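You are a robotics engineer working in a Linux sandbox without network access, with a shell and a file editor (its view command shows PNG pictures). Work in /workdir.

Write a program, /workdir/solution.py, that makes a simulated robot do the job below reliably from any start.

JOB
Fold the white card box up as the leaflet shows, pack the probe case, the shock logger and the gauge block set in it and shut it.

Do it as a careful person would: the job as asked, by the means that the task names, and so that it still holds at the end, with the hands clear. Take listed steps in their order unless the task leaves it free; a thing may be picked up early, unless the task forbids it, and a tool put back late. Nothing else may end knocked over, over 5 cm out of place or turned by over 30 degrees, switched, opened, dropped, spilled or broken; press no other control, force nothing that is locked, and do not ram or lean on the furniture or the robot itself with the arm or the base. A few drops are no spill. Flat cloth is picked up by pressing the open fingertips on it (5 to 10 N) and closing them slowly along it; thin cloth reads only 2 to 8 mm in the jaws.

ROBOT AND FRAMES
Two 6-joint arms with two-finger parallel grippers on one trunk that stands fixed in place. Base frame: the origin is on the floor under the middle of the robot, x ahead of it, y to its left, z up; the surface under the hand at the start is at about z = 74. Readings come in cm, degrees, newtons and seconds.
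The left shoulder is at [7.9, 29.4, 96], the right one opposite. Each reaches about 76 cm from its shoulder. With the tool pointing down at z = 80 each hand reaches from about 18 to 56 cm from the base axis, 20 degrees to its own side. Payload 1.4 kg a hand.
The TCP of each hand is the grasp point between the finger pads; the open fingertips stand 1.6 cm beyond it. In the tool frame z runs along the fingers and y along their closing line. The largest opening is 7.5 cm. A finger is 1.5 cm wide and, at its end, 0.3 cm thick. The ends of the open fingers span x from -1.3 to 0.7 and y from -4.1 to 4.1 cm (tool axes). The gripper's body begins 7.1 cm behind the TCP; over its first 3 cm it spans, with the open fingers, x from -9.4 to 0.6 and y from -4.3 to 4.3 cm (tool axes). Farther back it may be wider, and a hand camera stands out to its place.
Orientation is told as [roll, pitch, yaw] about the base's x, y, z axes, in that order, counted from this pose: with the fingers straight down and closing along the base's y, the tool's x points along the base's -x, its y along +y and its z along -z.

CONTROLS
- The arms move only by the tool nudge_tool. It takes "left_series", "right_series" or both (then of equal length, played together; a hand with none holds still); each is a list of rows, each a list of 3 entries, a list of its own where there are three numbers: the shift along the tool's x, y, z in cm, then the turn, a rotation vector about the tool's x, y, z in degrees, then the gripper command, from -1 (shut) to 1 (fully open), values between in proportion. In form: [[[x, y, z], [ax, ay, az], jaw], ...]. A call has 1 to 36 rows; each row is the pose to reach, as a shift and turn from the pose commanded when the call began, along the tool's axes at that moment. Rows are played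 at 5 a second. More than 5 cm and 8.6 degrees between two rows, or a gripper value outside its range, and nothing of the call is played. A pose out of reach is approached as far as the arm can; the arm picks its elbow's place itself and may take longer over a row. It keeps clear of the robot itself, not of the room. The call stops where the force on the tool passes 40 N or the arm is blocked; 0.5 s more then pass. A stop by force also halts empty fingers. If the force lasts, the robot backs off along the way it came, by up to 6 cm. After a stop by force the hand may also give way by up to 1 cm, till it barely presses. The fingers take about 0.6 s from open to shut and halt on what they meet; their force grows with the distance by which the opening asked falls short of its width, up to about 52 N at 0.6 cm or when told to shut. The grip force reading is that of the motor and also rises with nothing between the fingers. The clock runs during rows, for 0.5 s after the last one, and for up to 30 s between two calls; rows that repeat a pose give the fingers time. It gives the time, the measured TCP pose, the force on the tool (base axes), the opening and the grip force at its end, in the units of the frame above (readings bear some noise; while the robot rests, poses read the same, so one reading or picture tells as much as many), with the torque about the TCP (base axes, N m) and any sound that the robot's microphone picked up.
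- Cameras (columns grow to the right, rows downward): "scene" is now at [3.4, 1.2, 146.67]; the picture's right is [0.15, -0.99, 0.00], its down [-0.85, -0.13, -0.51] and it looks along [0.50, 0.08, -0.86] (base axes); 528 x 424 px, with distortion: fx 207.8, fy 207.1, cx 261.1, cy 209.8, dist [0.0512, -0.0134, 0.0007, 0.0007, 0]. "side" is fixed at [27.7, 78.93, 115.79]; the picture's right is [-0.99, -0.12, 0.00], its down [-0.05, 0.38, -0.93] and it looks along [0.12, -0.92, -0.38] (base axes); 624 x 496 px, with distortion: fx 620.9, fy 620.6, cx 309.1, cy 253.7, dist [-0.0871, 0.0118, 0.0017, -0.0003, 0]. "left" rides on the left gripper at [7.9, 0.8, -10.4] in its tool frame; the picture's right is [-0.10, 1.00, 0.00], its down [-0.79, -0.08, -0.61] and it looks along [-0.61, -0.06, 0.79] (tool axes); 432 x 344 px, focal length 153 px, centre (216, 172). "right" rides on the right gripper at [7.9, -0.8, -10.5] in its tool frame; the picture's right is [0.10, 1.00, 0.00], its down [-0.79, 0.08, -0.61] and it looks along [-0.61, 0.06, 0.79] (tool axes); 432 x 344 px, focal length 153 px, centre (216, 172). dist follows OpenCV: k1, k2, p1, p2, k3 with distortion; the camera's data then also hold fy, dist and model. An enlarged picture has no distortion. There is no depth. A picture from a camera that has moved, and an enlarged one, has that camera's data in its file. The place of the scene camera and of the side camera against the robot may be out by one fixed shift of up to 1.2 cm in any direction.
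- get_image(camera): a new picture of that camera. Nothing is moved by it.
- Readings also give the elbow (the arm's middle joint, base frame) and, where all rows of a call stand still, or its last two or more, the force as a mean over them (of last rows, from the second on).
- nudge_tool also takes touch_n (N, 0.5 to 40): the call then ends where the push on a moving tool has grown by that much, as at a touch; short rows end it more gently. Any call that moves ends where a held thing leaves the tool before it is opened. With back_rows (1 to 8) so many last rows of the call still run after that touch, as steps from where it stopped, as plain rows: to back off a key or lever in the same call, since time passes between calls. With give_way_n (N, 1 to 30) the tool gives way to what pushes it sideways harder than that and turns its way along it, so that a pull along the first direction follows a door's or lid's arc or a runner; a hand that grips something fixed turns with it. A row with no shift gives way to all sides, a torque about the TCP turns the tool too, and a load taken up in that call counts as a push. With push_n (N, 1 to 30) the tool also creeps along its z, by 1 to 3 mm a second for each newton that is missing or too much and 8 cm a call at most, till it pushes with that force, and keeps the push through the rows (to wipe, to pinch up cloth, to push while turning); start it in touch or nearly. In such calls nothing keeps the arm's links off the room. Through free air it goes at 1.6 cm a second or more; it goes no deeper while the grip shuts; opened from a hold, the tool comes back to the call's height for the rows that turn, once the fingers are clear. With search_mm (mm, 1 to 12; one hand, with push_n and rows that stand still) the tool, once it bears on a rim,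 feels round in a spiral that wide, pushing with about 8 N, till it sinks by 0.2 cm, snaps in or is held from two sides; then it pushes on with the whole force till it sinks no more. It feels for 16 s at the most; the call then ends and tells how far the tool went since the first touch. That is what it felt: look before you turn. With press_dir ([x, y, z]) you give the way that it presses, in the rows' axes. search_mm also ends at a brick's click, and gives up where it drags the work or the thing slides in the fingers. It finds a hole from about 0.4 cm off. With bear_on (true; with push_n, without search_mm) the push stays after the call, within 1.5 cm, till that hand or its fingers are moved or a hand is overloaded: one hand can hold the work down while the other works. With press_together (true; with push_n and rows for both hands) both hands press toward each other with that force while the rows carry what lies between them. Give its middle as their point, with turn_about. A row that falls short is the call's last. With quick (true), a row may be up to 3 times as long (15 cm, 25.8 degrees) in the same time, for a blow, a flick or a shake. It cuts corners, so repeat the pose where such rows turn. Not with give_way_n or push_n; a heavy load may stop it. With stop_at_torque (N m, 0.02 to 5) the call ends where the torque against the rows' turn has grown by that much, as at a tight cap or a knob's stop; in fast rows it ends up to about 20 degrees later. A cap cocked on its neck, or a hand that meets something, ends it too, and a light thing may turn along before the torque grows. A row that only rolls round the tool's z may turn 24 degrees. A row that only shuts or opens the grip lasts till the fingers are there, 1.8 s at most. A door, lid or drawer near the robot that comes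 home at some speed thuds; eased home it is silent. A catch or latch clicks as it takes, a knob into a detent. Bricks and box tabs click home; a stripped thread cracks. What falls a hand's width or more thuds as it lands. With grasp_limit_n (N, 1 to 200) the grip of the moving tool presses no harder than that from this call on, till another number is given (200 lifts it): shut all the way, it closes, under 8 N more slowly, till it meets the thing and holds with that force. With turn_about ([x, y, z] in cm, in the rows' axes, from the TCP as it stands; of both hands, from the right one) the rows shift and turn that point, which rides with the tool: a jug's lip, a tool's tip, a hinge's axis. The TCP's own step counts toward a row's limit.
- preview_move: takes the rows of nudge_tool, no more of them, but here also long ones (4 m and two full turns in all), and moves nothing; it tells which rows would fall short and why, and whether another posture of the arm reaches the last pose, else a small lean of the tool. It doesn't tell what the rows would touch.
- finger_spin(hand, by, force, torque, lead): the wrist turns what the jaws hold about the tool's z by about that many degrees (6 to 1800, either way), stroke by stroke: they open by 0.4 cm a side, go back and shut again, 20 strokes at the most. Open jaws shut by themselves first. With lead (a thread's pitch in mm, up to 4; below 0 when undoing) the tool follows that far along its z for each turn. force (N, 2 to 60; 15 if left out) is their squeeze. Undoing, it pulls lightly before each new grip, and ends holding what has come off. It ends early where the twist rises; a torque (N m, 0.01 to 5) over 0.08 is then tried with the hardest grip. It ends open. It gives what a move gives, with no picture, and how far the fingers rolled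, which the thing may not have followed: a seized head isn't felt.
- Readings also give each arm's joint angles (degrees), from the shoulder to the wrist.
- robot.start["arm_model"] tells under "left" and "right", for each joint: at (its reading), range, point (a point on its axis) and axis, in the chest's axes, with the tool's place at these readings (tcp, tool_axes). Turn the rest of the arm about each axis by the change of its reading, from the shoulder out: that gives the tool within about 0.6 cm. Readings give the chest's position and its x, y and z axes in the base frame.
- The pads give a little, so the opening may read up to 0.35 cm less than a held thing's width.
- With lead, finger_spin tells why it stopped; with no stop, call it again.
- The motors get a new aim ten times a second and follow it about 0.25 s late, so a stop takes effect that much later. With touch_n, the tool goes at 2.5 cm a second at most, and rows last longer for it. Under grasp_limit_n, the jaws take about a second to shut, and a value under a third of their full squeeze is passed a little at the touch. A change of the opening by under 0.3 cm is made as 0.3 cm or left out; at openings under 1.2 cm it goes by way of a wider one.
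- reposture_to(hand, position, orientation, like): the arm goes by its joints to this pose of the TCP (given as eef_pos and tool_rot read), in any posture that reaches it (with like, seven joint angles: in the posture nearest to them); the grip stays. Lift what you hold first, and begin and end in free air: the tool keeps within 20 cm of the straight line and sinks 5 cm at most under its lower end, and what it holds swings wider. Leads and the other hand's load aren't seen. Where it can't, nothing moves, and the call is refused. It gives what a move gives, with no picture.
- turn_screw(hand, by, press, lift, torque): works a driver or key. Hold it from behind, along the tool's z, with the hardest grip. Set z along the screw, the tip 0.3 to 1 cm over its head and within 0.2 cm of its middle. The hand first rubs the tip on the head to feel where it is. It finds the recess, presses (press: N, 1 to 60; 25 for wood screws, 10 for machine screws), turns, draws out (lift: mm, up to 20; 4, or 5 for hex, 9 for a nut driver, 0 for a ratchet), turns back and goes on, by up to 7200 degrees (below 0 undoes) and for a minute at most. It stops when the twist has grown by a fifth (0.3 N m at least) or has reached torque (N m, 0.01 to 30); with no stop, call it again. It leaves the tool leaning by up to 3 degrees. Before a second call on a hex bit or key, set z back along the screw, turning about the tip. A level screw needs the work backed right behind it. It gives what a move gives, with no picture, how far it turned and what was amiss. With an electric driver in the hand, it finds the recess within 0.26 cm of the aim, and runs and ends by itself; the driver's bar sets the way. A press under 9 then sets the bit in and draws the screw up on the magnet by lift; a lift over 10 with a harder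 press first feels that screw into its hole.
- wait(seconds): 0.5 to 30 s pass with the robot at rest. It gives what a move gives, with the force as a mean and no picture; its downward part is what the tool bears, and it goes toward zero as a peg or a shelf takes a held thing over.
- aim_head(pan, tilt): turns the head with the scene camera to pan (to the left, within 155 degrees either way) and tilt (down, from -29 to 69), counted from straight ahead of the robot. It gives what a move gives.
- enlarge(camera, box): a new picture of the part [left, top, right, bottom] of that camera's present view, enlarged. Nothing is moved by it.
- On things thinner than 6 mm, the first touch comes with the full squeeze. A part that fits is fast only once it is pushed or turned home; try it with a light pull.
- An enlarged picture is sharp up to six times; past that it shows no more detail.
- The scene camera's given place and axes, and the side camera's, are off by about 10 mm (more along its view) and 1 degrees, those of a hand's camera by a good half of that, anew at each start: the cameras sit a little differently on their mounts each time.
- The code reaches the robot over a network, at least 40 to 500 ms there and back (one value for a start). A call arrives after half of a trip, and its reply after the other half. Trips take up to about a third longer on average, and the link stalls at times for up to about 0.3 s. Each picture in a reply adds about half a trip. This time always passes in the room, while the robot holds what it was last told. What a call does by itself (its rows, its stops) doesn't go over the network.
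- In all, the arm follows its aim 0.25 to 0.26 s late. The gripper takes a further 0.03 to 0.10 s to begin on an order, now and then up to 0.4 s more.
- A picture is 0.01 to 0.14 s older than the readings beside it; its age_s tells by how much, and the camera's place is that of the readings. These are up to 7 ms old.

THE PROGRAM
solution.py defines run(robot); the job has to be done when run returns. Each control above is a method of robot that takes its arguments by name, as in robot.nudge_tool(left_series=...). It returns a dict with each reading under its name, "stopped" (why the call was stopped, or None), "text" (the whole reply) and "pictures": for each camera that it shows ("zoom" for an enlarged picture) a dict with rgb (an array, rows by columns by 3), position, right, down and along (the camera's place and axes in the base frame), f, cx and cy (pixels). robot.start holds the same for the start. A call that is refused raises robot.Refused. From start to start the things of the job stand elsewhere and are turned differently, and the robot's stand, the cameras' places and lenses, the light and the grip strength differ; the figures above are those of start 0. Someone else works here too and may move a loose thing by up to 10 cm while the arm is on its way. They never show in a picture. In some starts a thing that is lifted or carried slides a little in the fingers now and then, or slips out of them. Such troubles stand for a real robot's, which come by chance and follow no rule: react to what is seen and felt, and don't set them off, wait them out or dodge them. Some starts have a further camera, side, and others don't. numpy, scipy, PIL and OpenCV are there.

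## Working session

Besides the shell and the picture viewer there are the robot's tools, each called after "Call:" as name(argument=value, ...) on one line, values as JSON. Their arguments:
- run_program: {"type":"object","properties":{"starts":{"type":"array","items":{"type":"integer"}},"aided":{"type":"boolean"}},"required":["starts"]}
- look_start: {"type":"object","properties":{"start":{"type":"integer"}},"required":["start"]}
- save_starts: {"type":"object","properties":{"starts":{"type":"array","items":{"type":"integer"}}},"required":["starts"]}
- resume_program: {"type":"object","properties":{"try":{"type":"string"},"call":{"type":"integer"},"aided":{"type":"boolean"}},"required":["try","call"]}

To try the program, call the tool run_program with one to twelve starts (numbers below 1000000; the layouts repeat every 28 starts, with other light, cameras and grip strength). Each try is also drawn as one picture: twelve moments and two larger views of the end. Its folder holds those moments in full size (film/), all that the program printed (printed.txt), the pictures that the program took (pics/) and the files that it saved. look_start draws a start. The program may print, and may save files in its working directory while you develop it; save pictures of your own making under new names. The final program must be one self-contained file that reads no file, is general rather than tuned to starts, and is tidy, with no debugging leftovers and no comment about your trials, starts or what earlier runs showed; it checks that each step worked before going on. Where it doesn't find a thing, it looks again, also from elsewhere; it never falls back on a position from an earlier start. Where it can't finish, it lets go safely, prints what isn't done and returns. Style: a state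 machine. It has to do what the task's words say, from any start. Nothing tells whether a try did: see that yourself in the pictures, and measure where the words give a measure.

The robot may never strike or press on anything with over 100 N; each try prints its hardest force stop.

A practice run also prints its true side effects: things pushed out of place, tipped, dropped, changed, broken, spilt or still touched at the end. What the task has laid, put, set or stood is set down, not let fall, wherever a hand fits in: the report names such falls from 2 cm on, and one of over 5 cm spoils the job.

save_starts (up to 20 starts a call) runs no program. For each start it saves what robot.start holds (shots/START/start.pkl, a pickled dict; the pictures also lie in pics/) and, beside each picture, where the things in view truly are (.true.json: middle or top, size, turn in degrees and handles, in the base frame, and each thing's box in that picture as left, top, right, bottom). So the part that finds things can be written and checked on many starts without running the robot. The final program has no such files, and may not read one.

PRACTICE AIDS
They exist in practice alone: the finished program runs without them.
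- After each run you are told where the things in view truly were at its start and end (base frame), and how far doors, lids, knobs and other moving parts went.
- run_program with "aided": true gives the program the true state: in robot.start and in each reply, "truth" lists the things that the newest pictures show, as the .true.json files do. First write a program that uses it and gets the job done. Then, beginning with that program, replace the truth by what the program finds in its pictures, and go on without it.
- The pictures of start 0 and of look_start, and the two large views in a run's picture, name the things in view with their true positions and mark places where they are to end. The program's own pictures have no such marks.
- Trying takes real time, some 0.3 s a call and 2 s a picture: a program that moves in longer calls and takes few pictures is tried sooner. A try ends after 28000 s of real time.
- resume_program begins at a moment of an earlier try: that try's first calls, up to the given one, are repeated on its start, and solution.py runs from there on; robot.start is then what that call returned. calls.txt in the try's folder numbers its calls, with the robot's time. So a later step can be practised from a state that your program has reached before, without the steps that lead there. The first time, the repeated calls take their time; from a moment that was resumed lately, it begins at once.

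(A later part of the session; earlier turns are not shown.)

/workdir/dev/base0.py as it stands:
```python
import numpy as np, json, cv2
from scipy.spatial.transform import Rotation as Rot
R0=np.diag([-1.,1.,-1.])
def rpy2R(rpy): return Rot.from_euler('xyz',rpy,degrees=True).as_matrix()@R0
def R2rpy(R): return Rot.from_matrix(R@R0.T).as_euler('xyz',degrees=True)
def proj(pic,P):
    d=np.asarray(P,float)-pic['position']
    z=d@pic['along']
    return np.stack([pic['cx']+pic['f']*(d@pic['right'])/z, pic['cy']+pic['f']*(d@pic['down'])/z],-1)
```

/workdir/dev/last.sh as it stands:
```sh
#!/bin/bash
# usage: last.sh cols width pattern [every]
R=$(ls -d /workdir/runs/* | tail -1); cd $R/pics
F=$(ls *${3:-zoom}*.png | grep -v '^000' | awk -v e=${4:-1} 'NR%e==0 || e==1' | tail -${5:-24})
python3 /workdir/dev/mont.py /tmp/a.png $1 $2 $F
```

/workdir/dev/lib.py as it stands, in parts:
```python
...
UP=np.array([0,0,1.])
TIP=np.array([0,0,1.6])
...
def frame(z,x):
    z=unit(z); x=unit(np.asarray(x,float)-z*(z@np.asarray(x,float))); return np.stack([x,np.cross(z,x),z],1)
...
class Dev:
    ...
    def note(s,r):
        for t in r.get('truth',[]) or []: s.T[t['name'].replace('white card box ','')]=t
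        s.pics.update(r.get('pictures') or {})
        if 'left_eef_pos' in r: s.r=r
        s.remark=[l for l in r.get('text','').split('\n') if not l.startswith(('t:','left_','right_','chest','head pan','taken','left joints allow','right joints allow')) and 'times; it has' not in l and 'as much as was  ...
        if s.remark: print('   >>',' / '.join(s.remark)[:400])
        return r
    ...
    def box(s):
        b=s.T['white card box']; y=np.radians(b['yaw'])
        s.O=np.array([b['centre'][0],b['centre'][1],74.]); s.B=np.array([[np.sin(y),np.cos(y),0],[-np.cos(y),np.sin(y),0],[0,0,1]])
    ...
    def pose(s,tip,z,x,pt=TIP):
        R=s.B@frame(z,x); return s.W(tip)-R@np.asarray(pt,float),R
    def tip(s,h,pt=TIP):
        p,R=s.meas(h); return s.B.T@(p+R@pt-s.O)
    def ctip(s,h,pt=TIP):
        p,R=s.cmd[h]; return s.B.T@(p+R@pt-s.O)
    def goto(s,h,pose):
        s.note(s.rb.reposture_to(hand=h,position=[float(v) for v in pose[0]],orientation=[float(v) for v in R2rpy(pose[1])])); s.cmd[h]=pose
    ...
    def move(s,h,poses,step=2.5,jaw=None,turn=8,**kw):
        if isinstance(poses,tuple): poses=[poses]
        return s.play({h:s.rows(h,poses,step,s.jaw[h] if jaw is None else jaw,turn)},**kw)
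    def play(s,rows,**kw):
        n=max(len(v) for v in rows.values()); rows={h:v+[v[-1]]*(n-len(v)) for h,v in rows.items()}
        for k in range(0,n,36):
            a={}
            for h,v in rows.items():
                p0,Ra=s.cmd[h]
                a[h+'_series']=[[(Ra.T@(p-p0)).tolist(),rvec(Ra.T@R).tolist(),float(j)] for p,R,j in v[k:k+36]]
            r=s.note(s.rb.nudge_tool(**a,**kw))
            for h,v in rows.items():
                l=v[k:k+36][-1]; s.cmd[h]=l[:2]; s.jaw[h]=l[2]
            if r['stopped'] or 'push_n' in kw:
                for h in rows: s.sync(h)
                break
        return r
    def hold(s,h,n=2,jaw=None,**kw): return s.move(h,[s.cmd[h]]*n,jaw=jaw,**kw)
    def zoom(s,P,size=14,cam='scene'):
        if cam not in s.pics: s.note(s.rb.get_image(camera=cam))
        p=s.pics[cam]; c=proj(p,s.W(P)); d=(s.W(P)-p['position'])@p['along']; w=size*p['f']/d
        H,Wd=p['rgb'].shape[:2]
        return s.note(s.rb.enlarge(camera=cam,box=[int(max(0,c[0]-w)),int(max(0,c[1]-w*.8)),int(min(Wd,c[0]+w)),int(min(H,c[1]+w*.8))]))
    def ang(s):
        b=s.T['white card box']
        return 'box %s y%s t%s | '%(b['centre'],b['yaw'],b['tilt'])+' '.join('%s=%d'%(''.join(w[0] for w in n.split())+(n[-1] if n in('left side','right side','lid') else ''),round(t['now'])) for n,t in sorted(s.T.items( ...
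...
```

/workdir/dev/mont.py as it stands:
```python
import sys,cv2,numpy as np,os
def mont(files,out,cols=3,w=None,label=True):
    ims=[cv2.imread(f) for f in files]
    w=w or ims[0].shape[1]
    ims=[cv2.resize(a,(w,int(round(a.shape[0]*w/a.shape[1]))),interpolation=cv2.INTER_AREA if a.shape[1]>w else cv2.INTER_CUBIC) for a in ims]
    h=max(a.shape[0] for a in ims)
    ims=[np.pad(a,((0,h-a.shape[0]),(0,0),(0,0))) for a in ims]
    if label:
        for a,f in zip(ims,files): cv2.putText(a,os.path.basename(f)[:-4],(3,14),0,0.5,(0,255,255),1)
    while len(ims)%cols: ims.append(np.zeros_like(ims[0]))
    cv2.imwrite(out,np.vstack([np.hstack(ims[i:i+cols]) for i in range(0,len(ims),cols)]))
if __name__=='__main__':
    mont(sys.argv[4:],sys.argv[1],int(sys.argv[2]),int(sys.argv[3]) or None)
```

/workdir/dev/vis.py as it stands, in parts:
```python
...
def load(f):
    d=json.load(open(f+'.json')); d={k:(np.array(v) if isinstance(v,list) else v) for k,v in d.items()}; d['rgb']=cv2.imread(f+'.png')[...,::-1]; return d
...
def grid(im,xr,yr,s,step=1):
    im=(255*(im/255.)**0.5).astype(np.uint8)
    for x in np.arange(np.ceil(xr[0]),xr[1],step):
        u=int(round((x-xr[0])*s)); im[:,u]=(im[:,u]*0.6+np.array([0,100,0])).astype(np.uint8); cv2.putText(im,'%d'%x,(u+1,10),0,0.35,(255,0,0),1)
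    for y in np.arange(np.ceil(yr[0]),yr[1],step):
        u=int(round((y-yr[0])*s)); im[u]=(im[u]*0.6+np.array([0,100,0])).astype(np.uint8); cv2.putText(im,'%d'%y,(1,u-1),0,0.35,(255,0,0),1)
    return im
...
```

Call:
run_program(starts=[0], aided=true)

```text
start 0: the program ran to its end; ended at 41 s after 23 calls; force stops 0; side effects: none; picture: runs/010_start0/film.png
truly, at the start (base frame, cm): white card box middle [39.1, -13.5, 74.1], turned 180.0 degrees; probe case middle [40.9, 23.1, 75.4], turned -91.0 degrees; white card box inside top [39.1, -13.7, 74.3], turned 180.0 degrees; shock logger middle [33.2, 22.9, 75.4], turned -84.0 degrees; gauge block set middle [48.6, 23.4, 75.3], turned -86.0 degrees; white card box right front ear middle [27.6, -2.6, 74.1], turned to -0.0 degrees (shut 90.0, open 0.0); white card box right side middle [27.5, -13.4, 74.1], turned to 0.0 degrees (shut 90.0, open 0.0); white card box front wall middle [39.2, -2.9, 74.1], turned to -0.0 degrees (shut 90.0, open 0.0); white card box wall top middle [39.2, -0.1, 74.1], turned to -0.0 degrees (shut 90.0, open 0.0); goods tray middle [40.9, 23.1, 74.5], turned -88.0 degrees; white card box inner wall middle [39.2, 2.7, 74.1], turned to 0.0 degrees (shut 90.0, open 0.0); white card box right back ear middle [27.4, -24.0, 74.1], turned to 0.0 degrees (shut 90.0, open 0.0); white card box back wall middle [39.0, -24.1, 74.1], turned to -0.0 degrees (shut 90.0, open 0.0); white card box left front ear middle [50.8, -2.8, 74.1], turned to -0.0 degrees (shut 90.0, open 0.0); white card box left side middle [50.7, -13.6, 74.1], turned to 0.0 degrees (shut 90.0, open 0.0); white card box right lid wing middle [28.3, -34.4, 74.1], turned to 0.0 degrees (shut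 90.0, open 0.0)
truly, at the end (base frame, cm): white card box middle [39.1, -13.6, 74.1], turned 180.0 degrees; probe case middle [40.9, 23.1, 75.4], turned -91.0 degrees; white card box inside top [39.1, -13.8, 74.3], turned 180.0 degrees; shock logger middle [33.2, 22.9, 75.4], turned -84.0 degrees; gauge block set middle [48.6, 23.4, 75.3], turned -86.0 degrees; white card box right side middle [27.5, -13.6, 74.3], turned to 2.6 degrees (shut 90.0, open 0.0); white card box right back ear middle [27.5, -24.1, 74.3], turned to 0.1 degrees (shut 90.0, open 0.0); white card box right front ear middle [27.5, -2.8, 74.3], turned to -0.0 degrees (shut 90.0, open 0.0); white card box back wall middle [39.1, -24.2, 74.1], turned to 0.0 degrees (shut 90.0, open 0.0); white card box front wall middle [39.1, -3.0, 74.2], turned to 0.2 degrees (shut 90.0, open 0.0); white card box wall top middle [39.1, -0.2, 74.2], turned to 0.0 degrees (shut 90.0, open 0.0); white card box right lid wing middle [28.4, -34.6, 74.2], turned to 0.1 degrees (shut 90.0, open 0.0); white card box inner wall middle [39.1, 2.5, 74.2], turned to 0.0 degrees (shut 90.0, open 0.0); white card box lid middle [39.0, -34.3, 74.1], turned to -0.0 degrees (shut 90.0, open 0.0); white card box left side middle [50.7, -13.6, 74.2], turned to 0.0 degrees (shut 90.0, open 0.0); white card box left back ear middle [50.7, -24.2, 74.2], turned to 0.1 degrees (shut 90.0, open 0.0)
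truly, parts that move: white card box right front ear turns from 90 (shut) to 0 (open) degrees: -0 at the start, -0 to -0 on the way, -0 at the end; white card box right side turns from 90 (shut) to 0 (open) degrees: 0 at the start, 0 to 12.8 on the way, 2.6 at the end; white card box front wall turns from 90 (shut) to 0 (open) degrees: -0 at the start, -0 to 0.2 on the way, 0.2 at the end; white card box wall top turns from 90 (shut) to 0 (open) degrees: -0 at the start, -0 to -0 on the way, 0 at the end; white card box inner wall turns from 90 (shut) to 0 (open) degrees: 0 at the start, 0 to 0 on the way, 0 at the end; white card box right back ear turns from 90 (shut) to 0 (open) degrees: 0 at the start, 0 to 0.1 on the way, 0.1 at the end; white card box back wall turns from 90 (shut) to 0 (open) degrees: -0 at the start, -0 to 0.1 on the way, 0 at the end; white card box left front ear turns from 90 (shut) to 0 (open) degrees: -0 at the start, -0 to -0 on the way, -0 at the end
close12 in [7.27 0.28] out [13.77  0.11] w 6.5 g 14.1 F [ 1.  5. 21.] box [39.1, -13.5, 74.1] y180.0 t0 | 
phi4 in [7.24 0.28] out [13.73  0.6 ] w 6.5 g 12.4 F [ 3.  6. 24.] box [39.1, -13.5, 74.1] y180.0 t0 | rse=6
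phi8 in [7.28 0.33] out [13.67  1.23] w 6.45 g 10.7 F [ 1.  5. 22.] box [39.1, -13.5, 74.1] y180.0 t0 | rse=13
phi12 in [7.64 0.41] out [9.69 0.76] w 2.08 g 0.0 F [ 2. -2. 16.] box [38.8, -13.4, 74.1] y180.0 t0 | rse=2
phi16 in [7.87 0.42] out [7.87 0.42] w 0.0 g 5.9 F [ 0. -1. 12.] box [38.6, -13.4, 74.1] y180.0 t0 | rse=2
phi20 in [7.88 0.49] out [7.88 0.49] w 0.0 g 6.2 F [ 3. -4. 10.] box [38.6, -13.4, 74.1] y180.0 t0 | rse=2
phi25 in [7.94 0.57] out [7.94 0.57] w 0.0 g 5.8 F [-0.  0.  8.] box [38.6, -13.4, 74.1] y180.0 t0 | rse=2
open in [6.97 0.6 ] out [13.46  4.25] w 7.45 g 0.1 F [1. 2. 5.] box [39.0, -13.6, 74.1] y180.0 t0 | rse=3
up in [7.17 6.86] out [14.56  8.17] w 7.5 g 0.1 F [ 1. -3. -1.] box [39.1, -13.6, 74.1] y180.0 t0 | rse=3
wait in [7.2  6.86] out [14.58  8.17] w 7.5 g 0.0 F [ 1. -1. -0.] box [39.1, -13.6, 74.1] y180.0 t0 | rse=3
```

```bash
cd /workdir; dev/last.sh 6 270
```

```text
(no output)
```

View /tmp/a.png

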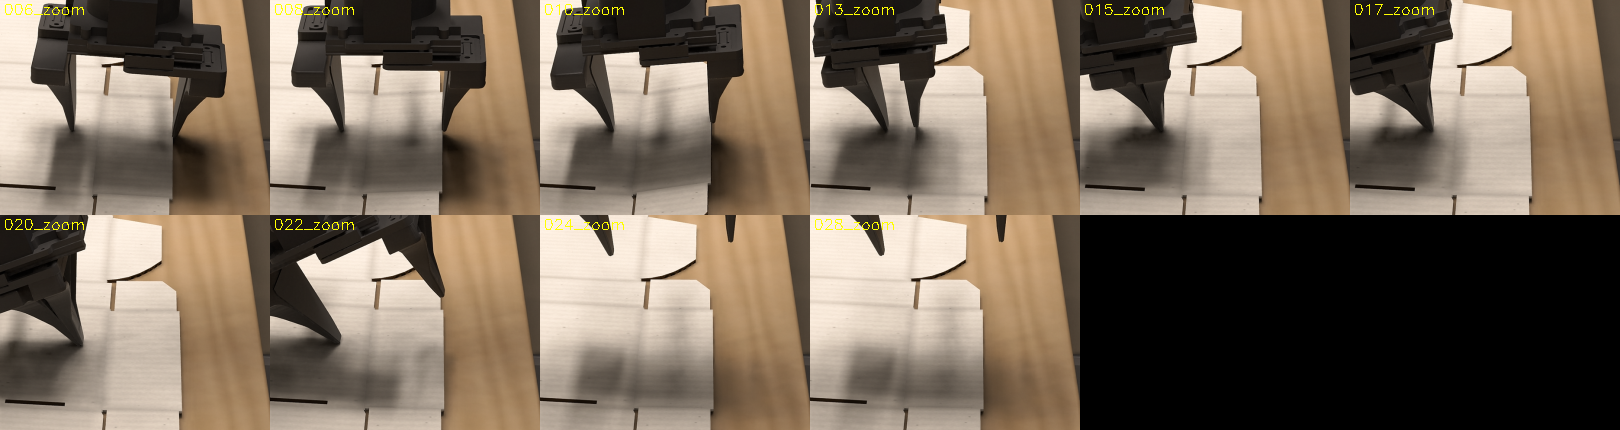

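```bash
cd /workdir; cat > /tmp/e.py <<'E'
def run(robot):
    d=Dev(robot); d.box()
    def P(y,z,phi,pt):
        a=np.radians(phi); return d.pose([-2,y,z],[0,np.sin(a),-np.cos(a)],[-1,0,0],pt)
    sg=np.sign(frame([0,0,-1],[-1,0,0])[1,1])
    def st(tag):
        w=d.r['right_gripper_width']/2
        d.zoom([-2,11,2],9,'side')
        print(tag,'in',d.tip('right',[0,-sg*w,1.6])[1:],'out',d.tip('right',[0,sg*w,1.6])[1:],'w',2*w,'g',d.r['right_finger_force'],'F',np.round(d.B.T@d.r.get('right_mean force',d.r['right_wrist_force']),0),d.ang())
    d.goto('right',P(11,4,0,TIP))
    for g,phi in ((12,20),(18,20),(24,20)):
        d.box()
        d.move('right',P(11,1.5,0,TIP),jaw=1); 
        d.move('right',P(11,-2.3,0,TIP),step=0.7)
        d.hold('right',jaw=-1,grasp_limit_n=g); 
        w=d.r['right_gripper_width']/2; pt=np.array([0,-sg*w,1.6]); y=d.ctip('right',pt)[1]
        d.move('right',P(y-1,-3,phi,pt),turn=5); st('g%d phi%d'%(g,phi))
        if d.T['right side']['now']>15: break
        d.move('right',P(y,3,0,pt))
    d.hold('right'); st('hold')
    d.hold('right',jaw=1); st('open')
    d.move('right',P(y,7,10,pt)); st('up')
    d.note(robot.wait(seconds=10)); st('wait')
E
cat dev/lib.py /tmp/e.py > solution.py
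```

```text
(no output)
```

Call:
run_program(starts=[0], aided=true)

```text
start 0: the program ran to its end; ended at 45 s after 20 calls; force stops 0; side effects: none; picture: runs/011_start0/film.png
truly, at the start (base frame, cm): white card box middle [39.1, -13.5, 74.1], turned 180.0 degrees; probe case middle [40.9, 23.1, 75.4], turned -91.0 degrees; white card box inside top [39.1, -13.7, 74.3], turned 180.0 degrees; shock logger middle [33.2, 22.9, 75.4], turned -84.0 degrees; gauge block set middle [48.6, 23.4, 75.3], turned -86.0 degrees; white card box right front ear middle [27.6, -2.6, 74.1], turned to -0.0 degrees (shut 90.0, open 0.0); white card box right side middle [27.5, -13.4, 74.1], turned to 0.0 degrees (shut 90.0, open 0.0); white card box front wall middle [39.2, -2.9, 74.1], turned to -0.0 degrees (shut 90.0, open 0.0); white card box wall top middle [39.2, -0.1, 74.1], turned to -0.0 degrees (shut 90.0, open 0.0); goods tray middle [40.9, 23.1, 74.5], turned -88.0 degrees; white card box inner wall middle [39.2, 2.7, 74.1], turned to 0.0 degrees (shut 90.0, open 0.0); white card box right back ear middle [27.4, -24.0, 74.1], turned to 0.0 degrees (shut 90.0, open 0.0); white card box back wall middle [39.0, -24.1, 74.1], turned to -0.0 degrees (shut 90.0, open 0.0); white card box left front ear middle [50.8, -2.8, 74.1], turned to -0.0 degrees (shut 90.0, open 0.0); white card box left side middle [50.7, -13.6, 74.1], turned to 0.0 degrees (shut 90.0, open 0.0); white card box right lid wing middle [28.3, -34.4, 74.1], turned to 0.0 degrees (shut 90.0, open 0.0)
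truly, at the end (base frame, cm): white card box middle [39.2, -13.6, 74.1], turned 179.0 degrees; probe case middle [40.9, 23.1, 75.4], turned -91.0 degrees; white card box inside top [39.2, -13.7, 74.3], turned 179.0 degrees; shock logger middle [33.2, 22.9, 75.4], turned -84.0 degrees; gauge block set middle [48.6, 23.4, 75.3], turned -86.0 degrees; white card box right side middle [27.6, -13.4, 74.6], turned to 10.6 degrees (shut 90.0, open 0.0); white card box right back ear middle [27.5, -24.0, 74.6], turned to 0.1 degrees (shut 90.0, open 0.0); white card box right front ear middle [27.7, -2.7, 74.6], turned to -0.0 degrees (shut 90.0, open 0.0); white card box back wall middle [39.1, -24.2, 74.2], turned to 0.0 degrees (shut 90.0, open 0.0); white card box front wall middle [39.3, -2.9, 74.2], turned to 0.4 degrees (shut 90.0, open 0.0); white card box wall top middle [39.3, -0.1, 74.2], turned to -0.0 degrees (shut 90.0, open 0.0); white card box right lid wing middle [28.4, -34.5, 74.2], turned to 0.0 degrees (shut 90.0, open 0.0); white card box inner wall middle [39.4, 2.6, 74.2], turned to -0.0 degrees (shut 90.0, open 0.0); white card box lid middle [39.0, -34.3, 74.2], turned to -0.0 degrees (shut 90.0, open 0.0); white card box left side middle [50.8, -13.7, 74.2], turned to 0.0 degrees (shut 90.0, open 0.0); goods tray middle [40.9, 23.1, 74.5], turned -88.0 degrees
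truly, parts that move: white card box right front ear turns from 90 (shut) to 0 (open) degrees: -0 at the start, -0 to -0 on the way, -0 at the end; white card box right side turns from 90 (shut) to 0 (open) degrees: 0 at the start, 0 to 37.7 on the way, 10.6 at the end; white card box front wall turns from 90 (shut) to 0 (open) degrees: -0 at the start, -0 to 0.4 on the way, 0.4 at the end; white card box wall top turns from 90 (shut) to 0 (open) degrees: -0 at the start, -0 to -0 on the way, -0 at the end; white card box inner wall turns from 90 (shut) to 0 (open) degrees: 0 at the start, 0 to 0 on the way, -0 at the end; white card box right back ear turns from 90 (shut) to 0 (open) degrees: 0 at the start, 0 to 0.1 on the way, 0.1 at the end; white card box back wall turns from 90 (shut) to 0 (open) degrees: -0 at the start, -0 to 0.2 on the way, 0 at the end; white card box left front ear turns from 90 (shut) to 0 (open) degrees: -0 at the start, -0 to -0 on the way, -0 at the end
g12 phi20 in [7.55 0.41] out [11.28  1.71] w 3.95 g 0.2 F [ 2. -4. 18.] box [38.9, -13.4, 74.1] y180.0 t0 | rse=6
g18 phi20 in [7.39 0.42] out [13.04  2.6 ] w 6.05 g 6.7 F [ 0.  4. 21.] box [38.7, -13.4, 74.1] y180.0 t0 | rse=36
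hold in [8.62 0.48] out [12.8   2.21] w 4.53 g 15.5 F [ 2.  1. 18.] box [39.1, -13.5, 74.1] y179.0 t0 | rse=24
open in [8.63 0.45] out [15.3   3.66] w 7.4 g 0.2 F [ 3.  1. 21.] box [39.1, -13.5, 74.2] y179.0 t0 | rse=10
up in [7.24 6.77] out [14.62  8.08] w 7.5 g 0.2 F [ 1. -2. -0.] box [39.2, -13.6, 74.1] y179.0 t0 | rse=11
wait in [7.25 6.76] out [14.63  8.07] w 7.5 g 0.0 F [ 0. -1. -0.] box [39.2, -13.6, 74.1] y179.0 t0 | rse=11
```

```bash
cd /workdir; dev/last.sh 5 300
```

```text
(no output)
```

View /tmp/a.png

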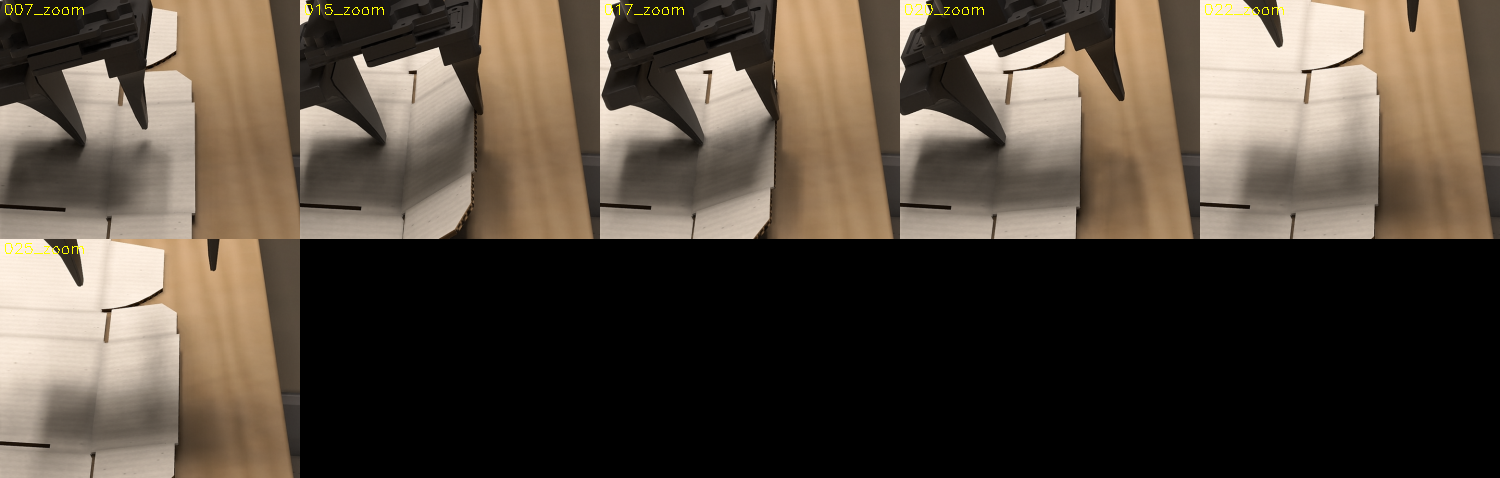

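```bash
cd /workdir
cat > /tmp/e.py <<'E'
def run(robot):
    d=Dev(robot); d.note(robot.get_image(camera='scene')); d.note(robot.get_image(camera='side')); d.box()
    Z=[-0.6,0.1,-0.8]; X=[1,0,0]
    d.goto('right',d.pose([-5,17,5],[0,-0.5,-0.85],[0,1,0])); d.hold('right',jaw=-1,grasp_limit_n=200)
    d.goto('left',d.pose([6,-3,5],Z,X)); d.hold('left',jaw=-1)
    r=d.move('left',d.pose([6,-3,1.5],Z,X),step=1)
    d.hold('left',n=8,push_n=20,bear_on=True,press_dir=(d.cmd['left'][1].T@-UP).tolist())
    sg=np.sign(frame([0,0,-1],[-1,0,0])[1,1])
    def P(y,z,tilt):
        a=np.radians(tilt); return d.pose([-6,y,z],[0,-np.sin(a),-np.cos(a)],[-1,0,0],[0,0,1.6])
    def st(tag):
        d.zoom([-2,9,2],10,'side')
        print(tag,d.tip('right'),'F',np.round(d.B.T@d.r.get('right_mean force',d.r['right_wrist_force']),1),d.ang())
    d.move('right',[P(15.5,2,35),P(15.5,0.3,35)]); d.move('right',P(12.5,0.3,35),step=0.5); st('under')
    def arc(th,r=3.8):
        t=np.radians(th); return P(9.15+r*np.cos(t)+0.4*np.sin(t),0.15+r*np.sin(t)-0.4*np.cos(t),max(0,35-th*0.5))
    last=25
    for top in (60,90,110,130,150,165):
        d.move('right',[arc(t) for t in np.arange(last,top+1,5)],step=1); d.hold('right'); st('at%d'%top)
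        back=max(20,top*0.25)
        d.move('right',[arc(t) for t in np.arange(top,back-1,-10)]+[arc(back)],step=1); last=back; 
        if top<100: d.move('right',P(16,2,25)); d.move('right',P(16,0.5,25)); st('free'); d.move('right',P(13,0.5,25))
        else: st('free')
    d.note(robot.wait(seconds=20)); st('wait')
E
cat dev/lib.py /tmp/e.py > solution.py
```

```text
(no output)
```

Call:
resume_program(try="011_start0", call=20, aided=true)

```text
start 0: the program crashed; ended at 46 s after 3 calls; force stops 0; side effects: none; picture: runs/012_start0/film.png
truly, at the start (base frame, cm): white card box middle [39.1, -13.5, 74.1], turned 180.0 degrees; probe case middle [40.9, 23.1, 75.4], turned -91.0 degrees; white card box inside top [39.1, -13.7, 74.3], turned 180.0 degrees; shock logger middle [33.2, 22.9, 75.4], turned -84.0 degrees; gauge block set middle [48.6, 23.4, 75.3], turned -86.0 degrees; white card box right front ear middle [27.6, -2.6, 74.1], turned to -0.0 degrees (shut 90.0, open 0.0); white card box right side middle [27.5, -13.4, 74.1], turned to 0.0 degrees (shut 90.0, open 0.0); white card box front wall middle [39.2, -2.9, 74.1], turned to -0.0 degrees (shut 90.0, open 0.0); white card box wall top middle [39.2, -0.1, 74.1], turned to -0.0 degrees (shut 90.0, open 0.0); goods tray middle [40.9, 23.1, 74.5], turned -88.0 degrees; white card box inner wall middle [39.2, 2.7, 74.1], turned to 0.0 degrees (shut 90.0, open 0.0); white card box right back ear middle [27.4, -24.0, 74.1], turned to 0.0 degrees (shut 90.0, open 0.0); white card box back wall middle [39.0, -24.1, 74.1], turned to -0.0 degrees (shut 90.0, open 0.0); white card box left front ear middle [50.8, -2.8, 74.1], turned to -0.0 degrees (shut 90.0, open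 0.0); white card box left side middle [50.7, -13.6, 74.1], turned to 0.0 degrees (shut 90.0, open 0.0); white card box right lid wing middle [28.3, -34.4, 74.1], turned to 0.0 degrees (shut 90.0, open 0.0)
truly, at the end (base frame, cm): white card box middle [39.2, -13.6, 74.1], turned 179.0 degrees; probe case middle [40.9, 23.1, 75.4], turned -91.0 degrees; white card box inside top [39.2, -13.7, 74.3], turned 179.0 degrees; shock logger middle [33.2, 22.9, 75.4], turned -84.0 degrees; gauge block set middle [48.6, 23.4, 75.3], turned -86.0 degrees; white card box right side middle [27.6, -13.4, 74.6], turned to 10.6 degrees (shut 90.0, open 0.0); white card box right back ear middle [27.5, -24.0, 74.6], turned to 0.1 degrees (shut 90.0, open 0.0); white card box right front ear middle [27.7, -2.7, 74.6], turned to -0.0 degrees (shut 90.0, open 0.0); white card box back wall middle [39.1, -24.2, 74.2], turned to 0.0 degrees (shut 90.0, open 0.0); white card box front wall middle [39.3, -2.9, 74.2], turned to 0.4 degrees (shut 90.0, open 0.0); white card box wall top middle [39.3, -0.1, 74.2], turned to -0.0 degrees (shut 90.0, open 0.0); white card box right lid wing middle [28.4, -34.5, 74.2], turned to 0.0 degrees (shut 90.0, open 0.0); white card box inner wall middle [39.4, 2.6, 74.2], turned to -0.0 degrees (shut 90.0, open 0.0); white card box lid middle [39.0, -34.3, 74.2], turned to -0.0 degrees (shut 90.0, open 0.0); white card box left side middle [50.8, -13.7, 74.2], turned to 0.0 degrees (shut 90.0, open 0.0); goods tray middle [40.9, 23.1, 74.5], turned -88.0 degrees
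truly, parts that move: white card box right front ear turns from 90 (shut) to 0 (open) degrees: -0 at the start, -0 to -0 on the way, -0 at the end; white card box right side turns from 90 (shut) to 0 (open) degrees: 0 at the start, 0 to 37.7 on the way, 10.6 at the end; white card box front wall turns from 90 (shut) to 0 (open) degrees: -0 at the start, -0 to 0.4 on the way, 0.4 at the end; white card box wall top turns from 90 (shut) to 0 (open) degrees: -0 at the start, -0 to -0 on the way, -0 at the end; white card box inner wall turns from 90 (shut) to 0 (open) degrees: 0 at the start, 0 to 0 on the way, -0 at the end; white card box right back ear turns from 90 (shut) to 0 (open) degrees: 0 at the start, 0 to 0.1 on the way, 0.1 at the end; white card box back wall turns from 90 (shut) to 0 (open) degrees: -0 at the start, -0 to 0.2 on the way, 0 at the end; white card box left front ear turns from 90 (shut) to 0 (open) degrees: -0 at the start, -0 to -0 on the way, -0 at the end
Traceback (most recent call last):
  File "solution.py", line 110, in run
    d.goto('right',d.pose([-5,17,5],[0,-0.5,-0.85],[0,1,0])); d.hold('right',jaw=-1,grasp_limit_n=200)
    ~~~~~~^^^^^^^^^^^^^^^^^^^^^^^^^^^^^^^^^^^^^^^^^^^^^^^^^^
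  File "solution.py", line 68, in goto
    s.note(s.rb.reposture_to(hand=h,position=[float(v) for v in pose[0]],orientation=[float(v) for v in R2rpy(pose[1])])); s.cmd[h]=pose
           ~~~~~~~~~~~~~~~~~^^^^^^^^^^^^^^^^^^^^^^^^^^^^^^^^^^^^^^^^^^^^^^^^^^^^^^^^^^^^^^^^^^^^^^^^^^^^^^^^^^^^^^^^^^^^
Refused: it found no way there; nothing moved
```

```bash
cd /workdir; dev/last.sh 5 300
```

```text
(no output)
```

View /tmp/a.png

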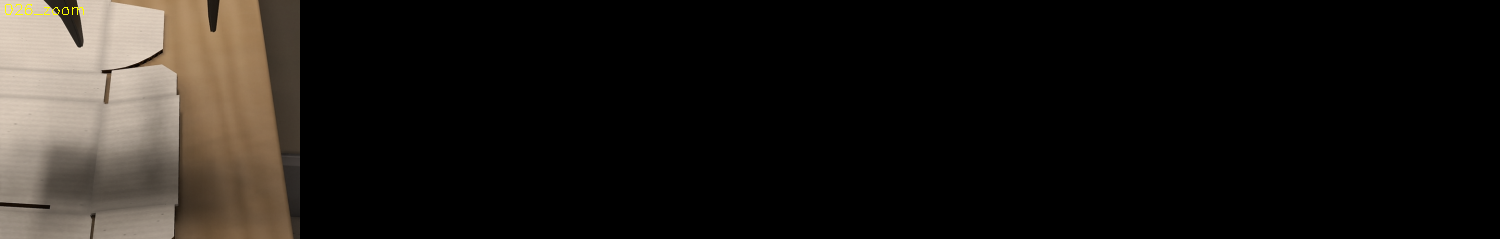

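```bash
cd /workdir; python3 - <<'E'
s=open('/tmp/e.py').read()
s=s.replace("d.goto('right',d.pose([-5,17,5],[0,-0.5,-0.85],[0,1,0])); ","d.move('right',d.pose([-6,16,5],[0,0,-1],[-1,0,0])); ").replace("35","22").replace(",25)",",15)")
open('/tmp/e.py','w').write(s)
E
cat dev/lib.py /tmp/e.py > solution.py; python3 - <<'E'
import sys; sys.path.insert(0,'/workdir/dev')
from vis import *
p=load('/workdir/runs/003_start0/pics/003_scene')
xr=(-25,30); yr=(-55,55)
X,Y=np.meshgrid(np.arange(*yr,1/10)*-1,np.arange(xr[1],xr[0],-1/10))
P=np.stack([Y,X,np.full_like(X,85.2)],-1)-p['position']
P=np.stack([P@p['right'],P@p['down'],P@p['along']],-1).reshape(-1,3)
uv,_=cv2.projectPoints(P,np.zeros(3),np.zeros(3),np.array([[p['f'],0,p['cx']],[0,p['fy'],p['cy']],[0,0,1]]),p['dist'].astype(float))
uv=uv.reshape(*X.shape,2).astype(np.float32)
im=cv2.remap(np.ascontiguousarray(p['rgb'][...,::-1]),uv[...,0],uv[...,1],cv2.INTER_CUBIC)
im=grid(im,yr,(-30,25),10,5)
s=cv2.imread('/workdir/shots/0/pics/000_side.png'); s=(255*(s/255.)**0.5).astype(np.uint8)
cv2.imwrite('/tmp/b.png',np.hstack([im,cv2.resize(s,(692,550))]))
E
```

```text
(no output)
```

Call:
resume_program(try="011_start0", call=20, aided=true)

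```text
start 0: the program ran to its end; ended at 147 s after 49 calls; force stops 0; side effects: cal box is still touched; picture: runs/013_start0/film.png
truly, at the start (base frame, cm): white card box middle [39.1, -13.5, 74.1], turned 180.0 degrees; probe case middle [40.9, 23.1, 75.4], turned -91.0 degrees; white card box inside top [39.1, -13.7, 74.3], turned 180.0 degrees; shock logger middle [33.2, 22.9, 75.4], turned -84.0 degrees; gauge block set middle [48.6, 23.4, 75.3], turned -86.0 degrees; white card box right front ear middle [27.6, -2.6, 74.1], turned to -0.0 degrees (shut 90.0, open 0.0); white card box right side middle [27.5, -13.4, 74.1], turned to 0.0 degrees (shut 90.0, open 0.0); white card box front wall middle [39.2, -2.9, 74.1], turned to -0.0 degrees (shut 90.0, open 0.0); white card box wall top middle [39.2, -0.1, 74.1], turned to -0.0 degrees (shut 90.0, open 0.0); goods tray middle [40.9, 23.1, 74.5], turned -88.0 degrees; white card box inner wall middle [39.2, 2.7, 74.1], turned to 0.0 degrees (shut 90.0, open 0.0); white card box right back ear middle [27.4, -24.0, 74.1], turned to 0.0 degrees (shut 90.0, open 0.0); white card box back wall middle [39.0, -24.1, 74.1], turned to -0.0 degrees (shut 90.0, open 0.0); white card box left front ear middle [50.8, -2.8, 74.1], turned to -0.0 degrees (shut 90.0, open 0.0); white card box left side middle [50.7, -13.6, 74.1], turned to 0.0 degrees (shut 90.0, open 0.0); white card box right lid wing middle [28.3, -34.4, 74.1], turned to 0.0 degrees (shut 90.0, open 0.0)
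truly, at the end (base frame, cm): white card box middle [39.9, -15.0, 74.1], turned 178.0 degrees; probe case middle [40.9, 23.1, 75.4], turned -91.0 degrees; white card box inside top [39.9, -15.2, 74.3], turned 178.0 degrees; shock logger middle [33.2, 22.9, 75.4], turned -84.0 degrees; gauge block set middle [48.6, 23.4, 75.3], turned -86.0 degrees; white card box front wall middle [40.2, -4.4, 74.2], turned to 0.3 degrees (shut 90.0, open 0.0); white card box right side middle [28.3, -14.7, 74.6], turned to 10.8 degrees (shut 90.0, open 0.0); white card box wall top middle [40.3, -1.6, 74.2], turned to -0.1 degrees (shut 90.0, open 0.0); white card box right back ear middle [28.0, -25.2, 74.6], turned to 0.1 degrees (shut 90.0, open 0.0); white card box left front ear middle [51.8, -4.7, 74.2], turned to 0.2 degrees (shut 90.0, open 0.0); white card box inner wall middle [40.4, 1.1, 74.2], turned to -0.0 degrees (shut 90.0, open 0.0); white card box left side middle [51.5, -15.4, 74.2], turned to 0.1 degrees (shut 90.0, open 0.0); white card box right front ear middle [28.7, -3.9, 74.6], turned to -0.0 degrees (shut 90.0, open 0.0); white card box back wall middle [39.5, -25.7, 74.1], turned to 0.0 degrees (shut 90.0, open 0.0); white card box right lid wing middle [28.6, -35.7, 74.2], turned to 0.1 degrees (shut 90.0, open 0.0); white card box left back ear middle [51.1, -26.0, 74.2], turned to 0.2 degrees (shut 90.0, open 0.0)
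truly, parts that move: white card box right front ear turns from 90 (shut) to 0 (open) degrees: -0 at the start, -0 to -0 on the way, -0 at the end; white card box right side turns from 90 (shut) to 0 (open) degrees: 0 at the start, 0 to 10.8 on the way, 10.8 at the end; white card box front wall turns from 90 (shut) to 0 (open) degrees: -0 at the start, -0 to 0.4 on the way, 0.3 at the end; white card box wall top turns from 90 (shut) to 0 (open) degrees: -0 at the start, -0.1 to -0 on the way, -0.1 at the end; white card box inner wall turns from 90 (shut) to 0 (open) degrees: 0 at the start, 0 to 0 on the way, -0 at the end; white card box right back ear turns from 90 (shut) to 0 (open) degrees: 0 at the start, 0 to 0.1 on the way, 0.1 at the end; white card box back wall turns from 90 (shut) to 0 (open) degrees: -0 at the start, -0 to -0 on the way, 0 at the end; white card box left front ear turns from 90 (shut) to 0 (open) degrees: -0 at the start, -0 to 0.3 on the way, 0.2 at the end
   >> right hand out of reach, approached as far as the arm can: row 3 (row 3: the arm would meet the robot's body; short by 0.6 cm and 4.0 degrees)
under [-6.18 12.67  2.52] F [-0.2  1.6 -0.1] box [39.8, -14.7, 74.1] y178.0 t0 | rse=11
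at60 [-6.06 11.25  5.38] F [-0.2  0.8  0.2] box [39.8, -14.7, 74.1] y178.0 t0 | rse=11
free [-6.1  16.07  2.96] F [-0.3  0.2  1.7] box [39.8, -14.8, 74.1] y178.0 t0 | rse=11
at90 [-6.02  9.44  5.95] F [-0.3  1.1 -0.2] box [39.8, -14.8, 74.1] y178.0 t0 | rse=11
free [-6.09 16.1   2.97] F [-0.6 -1.3  2.3] box [39.8, -14.8, 74.1] y178.0 t0 | rse=11
at110 [-6.07  8.27  5.79] F [-0.   1.   0.1] box [39.8, -14.8, 74.1] y178.0 t0 | rse=11
free [-6.15 12.74  3.74] F [ 1.4 -2.1 -1. ] box [39.8, -14.9, 74.1] y178.0 t0 | rse=11
at130 [-6.12  7.2   5.25] F [-0.3  1.   0.2] box [39.8, -14.9, 74.1] y178.0 t0 | rse=11
free [-6.07 12.51  4.13] F [ 1.1 -3.9 -1.5] box [39.8, -14.9, 74.1] y178.0 t0 | rse=11
at150 [-6.14  6.31  4.37] F [0.1 0.9 0.1] box [39.8, -14.9, 74.1] y178.0 t0 | rse=11
free [-6.12 12.39  4.31] F [-0.1 -0.9  1.8] box [39.8, -14.9, 74.1] y178.0 t0 | rse=11
at165 [-6.06  5.85  3.47] F [-0.3  0.8  0.4] box [39.9, -15.0, 74.1] y178.0 t0 | rse=11
free [-6.17 12.27  4.48] F [ 0.3 -0.8  0.2] box [39.9, -15.0, 74.1] y178.0 t0 | rse=11
wait [-6.17 12.3   4.48] F [ 0.1 -0.6 -0.2] box [39.9, -15.0, 74.1] y178.0 t0 | rse=11
```

```bash
cd /workdir; dev/last.sh 5 300
```

```text
(no output)
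```

View /tmp/a.png

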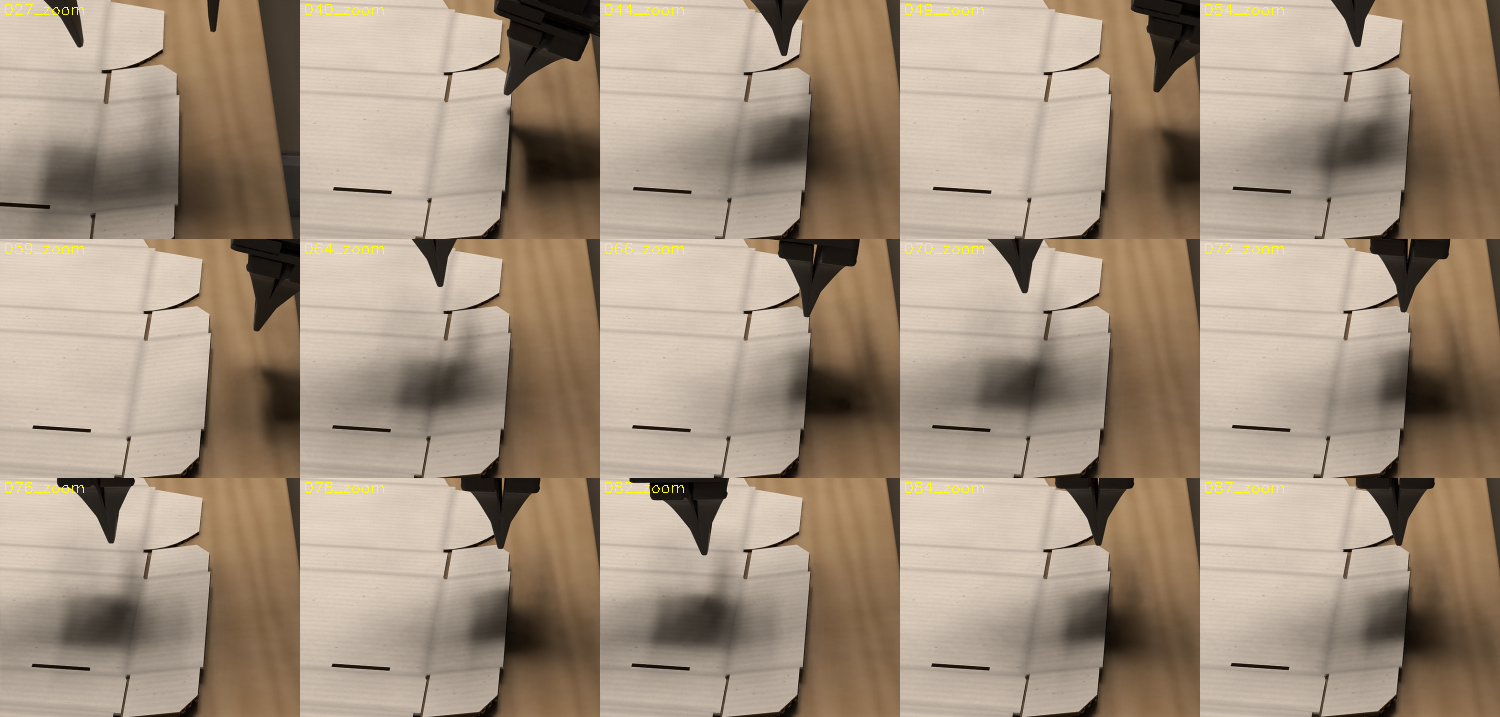

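View /tmp/b.png

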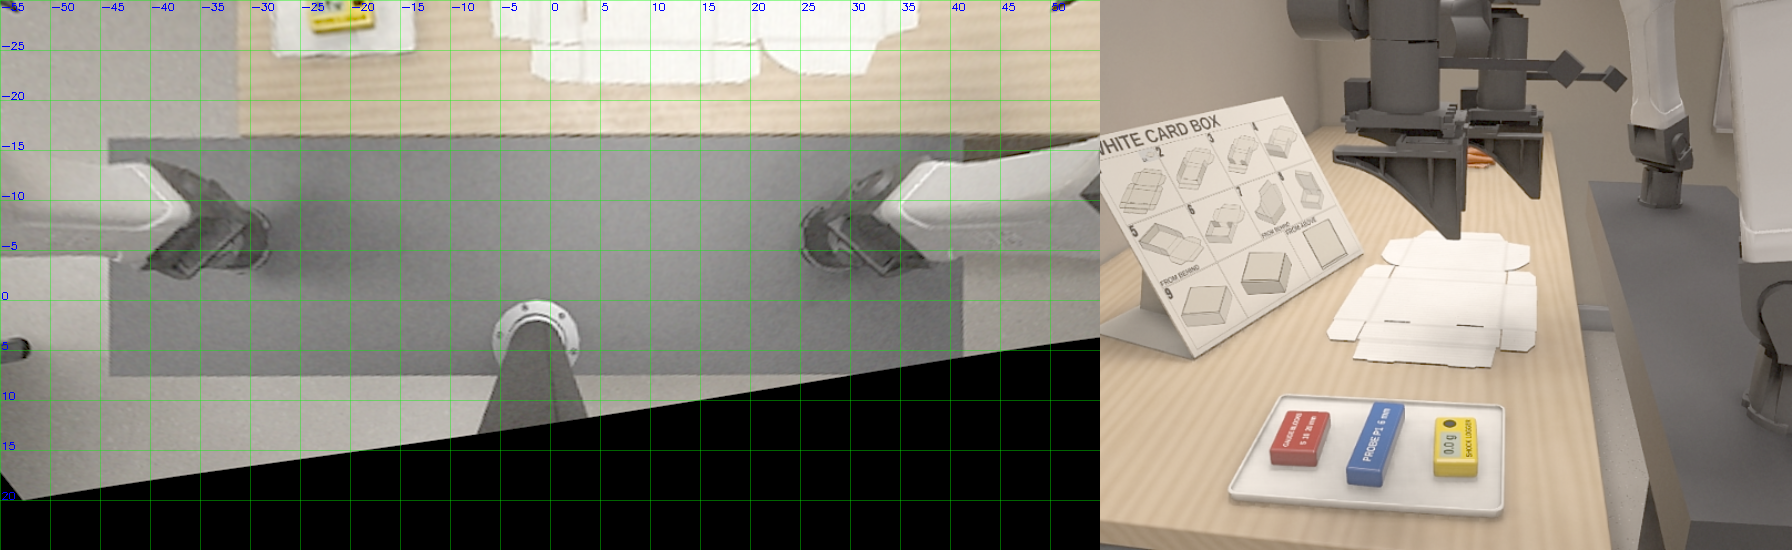

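```bash
cd /workdir
python3 - <<'E'
s=open('dev/lib.py').read()
s=s.replace("if r['stopped'] or 'push_n' in kw:","if r['stopped'] or 'push_n' in kw or 'out of reach' in r['text']:")
open('dev/lib.py','w').write(s)
s=open('/tmp/e.py').read()
s=s.replace("22","8").replace(",15)",",5)").replace("d.move('right',[P(15.5,2,8),P(15.5,0.3,8)])","d.zoom([0,0,0]); d.box(); d.move('right',[P(15.5,2,8),P(15.5,0.3,8)])").replace("P(12.5,0.3,8)","P(13.2,0.3,8)").replace("last=25","last=10").replace("r=3.8","r=4.0").replace("max(0,8-th*0.5)","8")
open('/tmp/e.py','w').write(s)
E
cat dev/lib.py /tmp/e.py > solution.py
```

```text
(no output)
```

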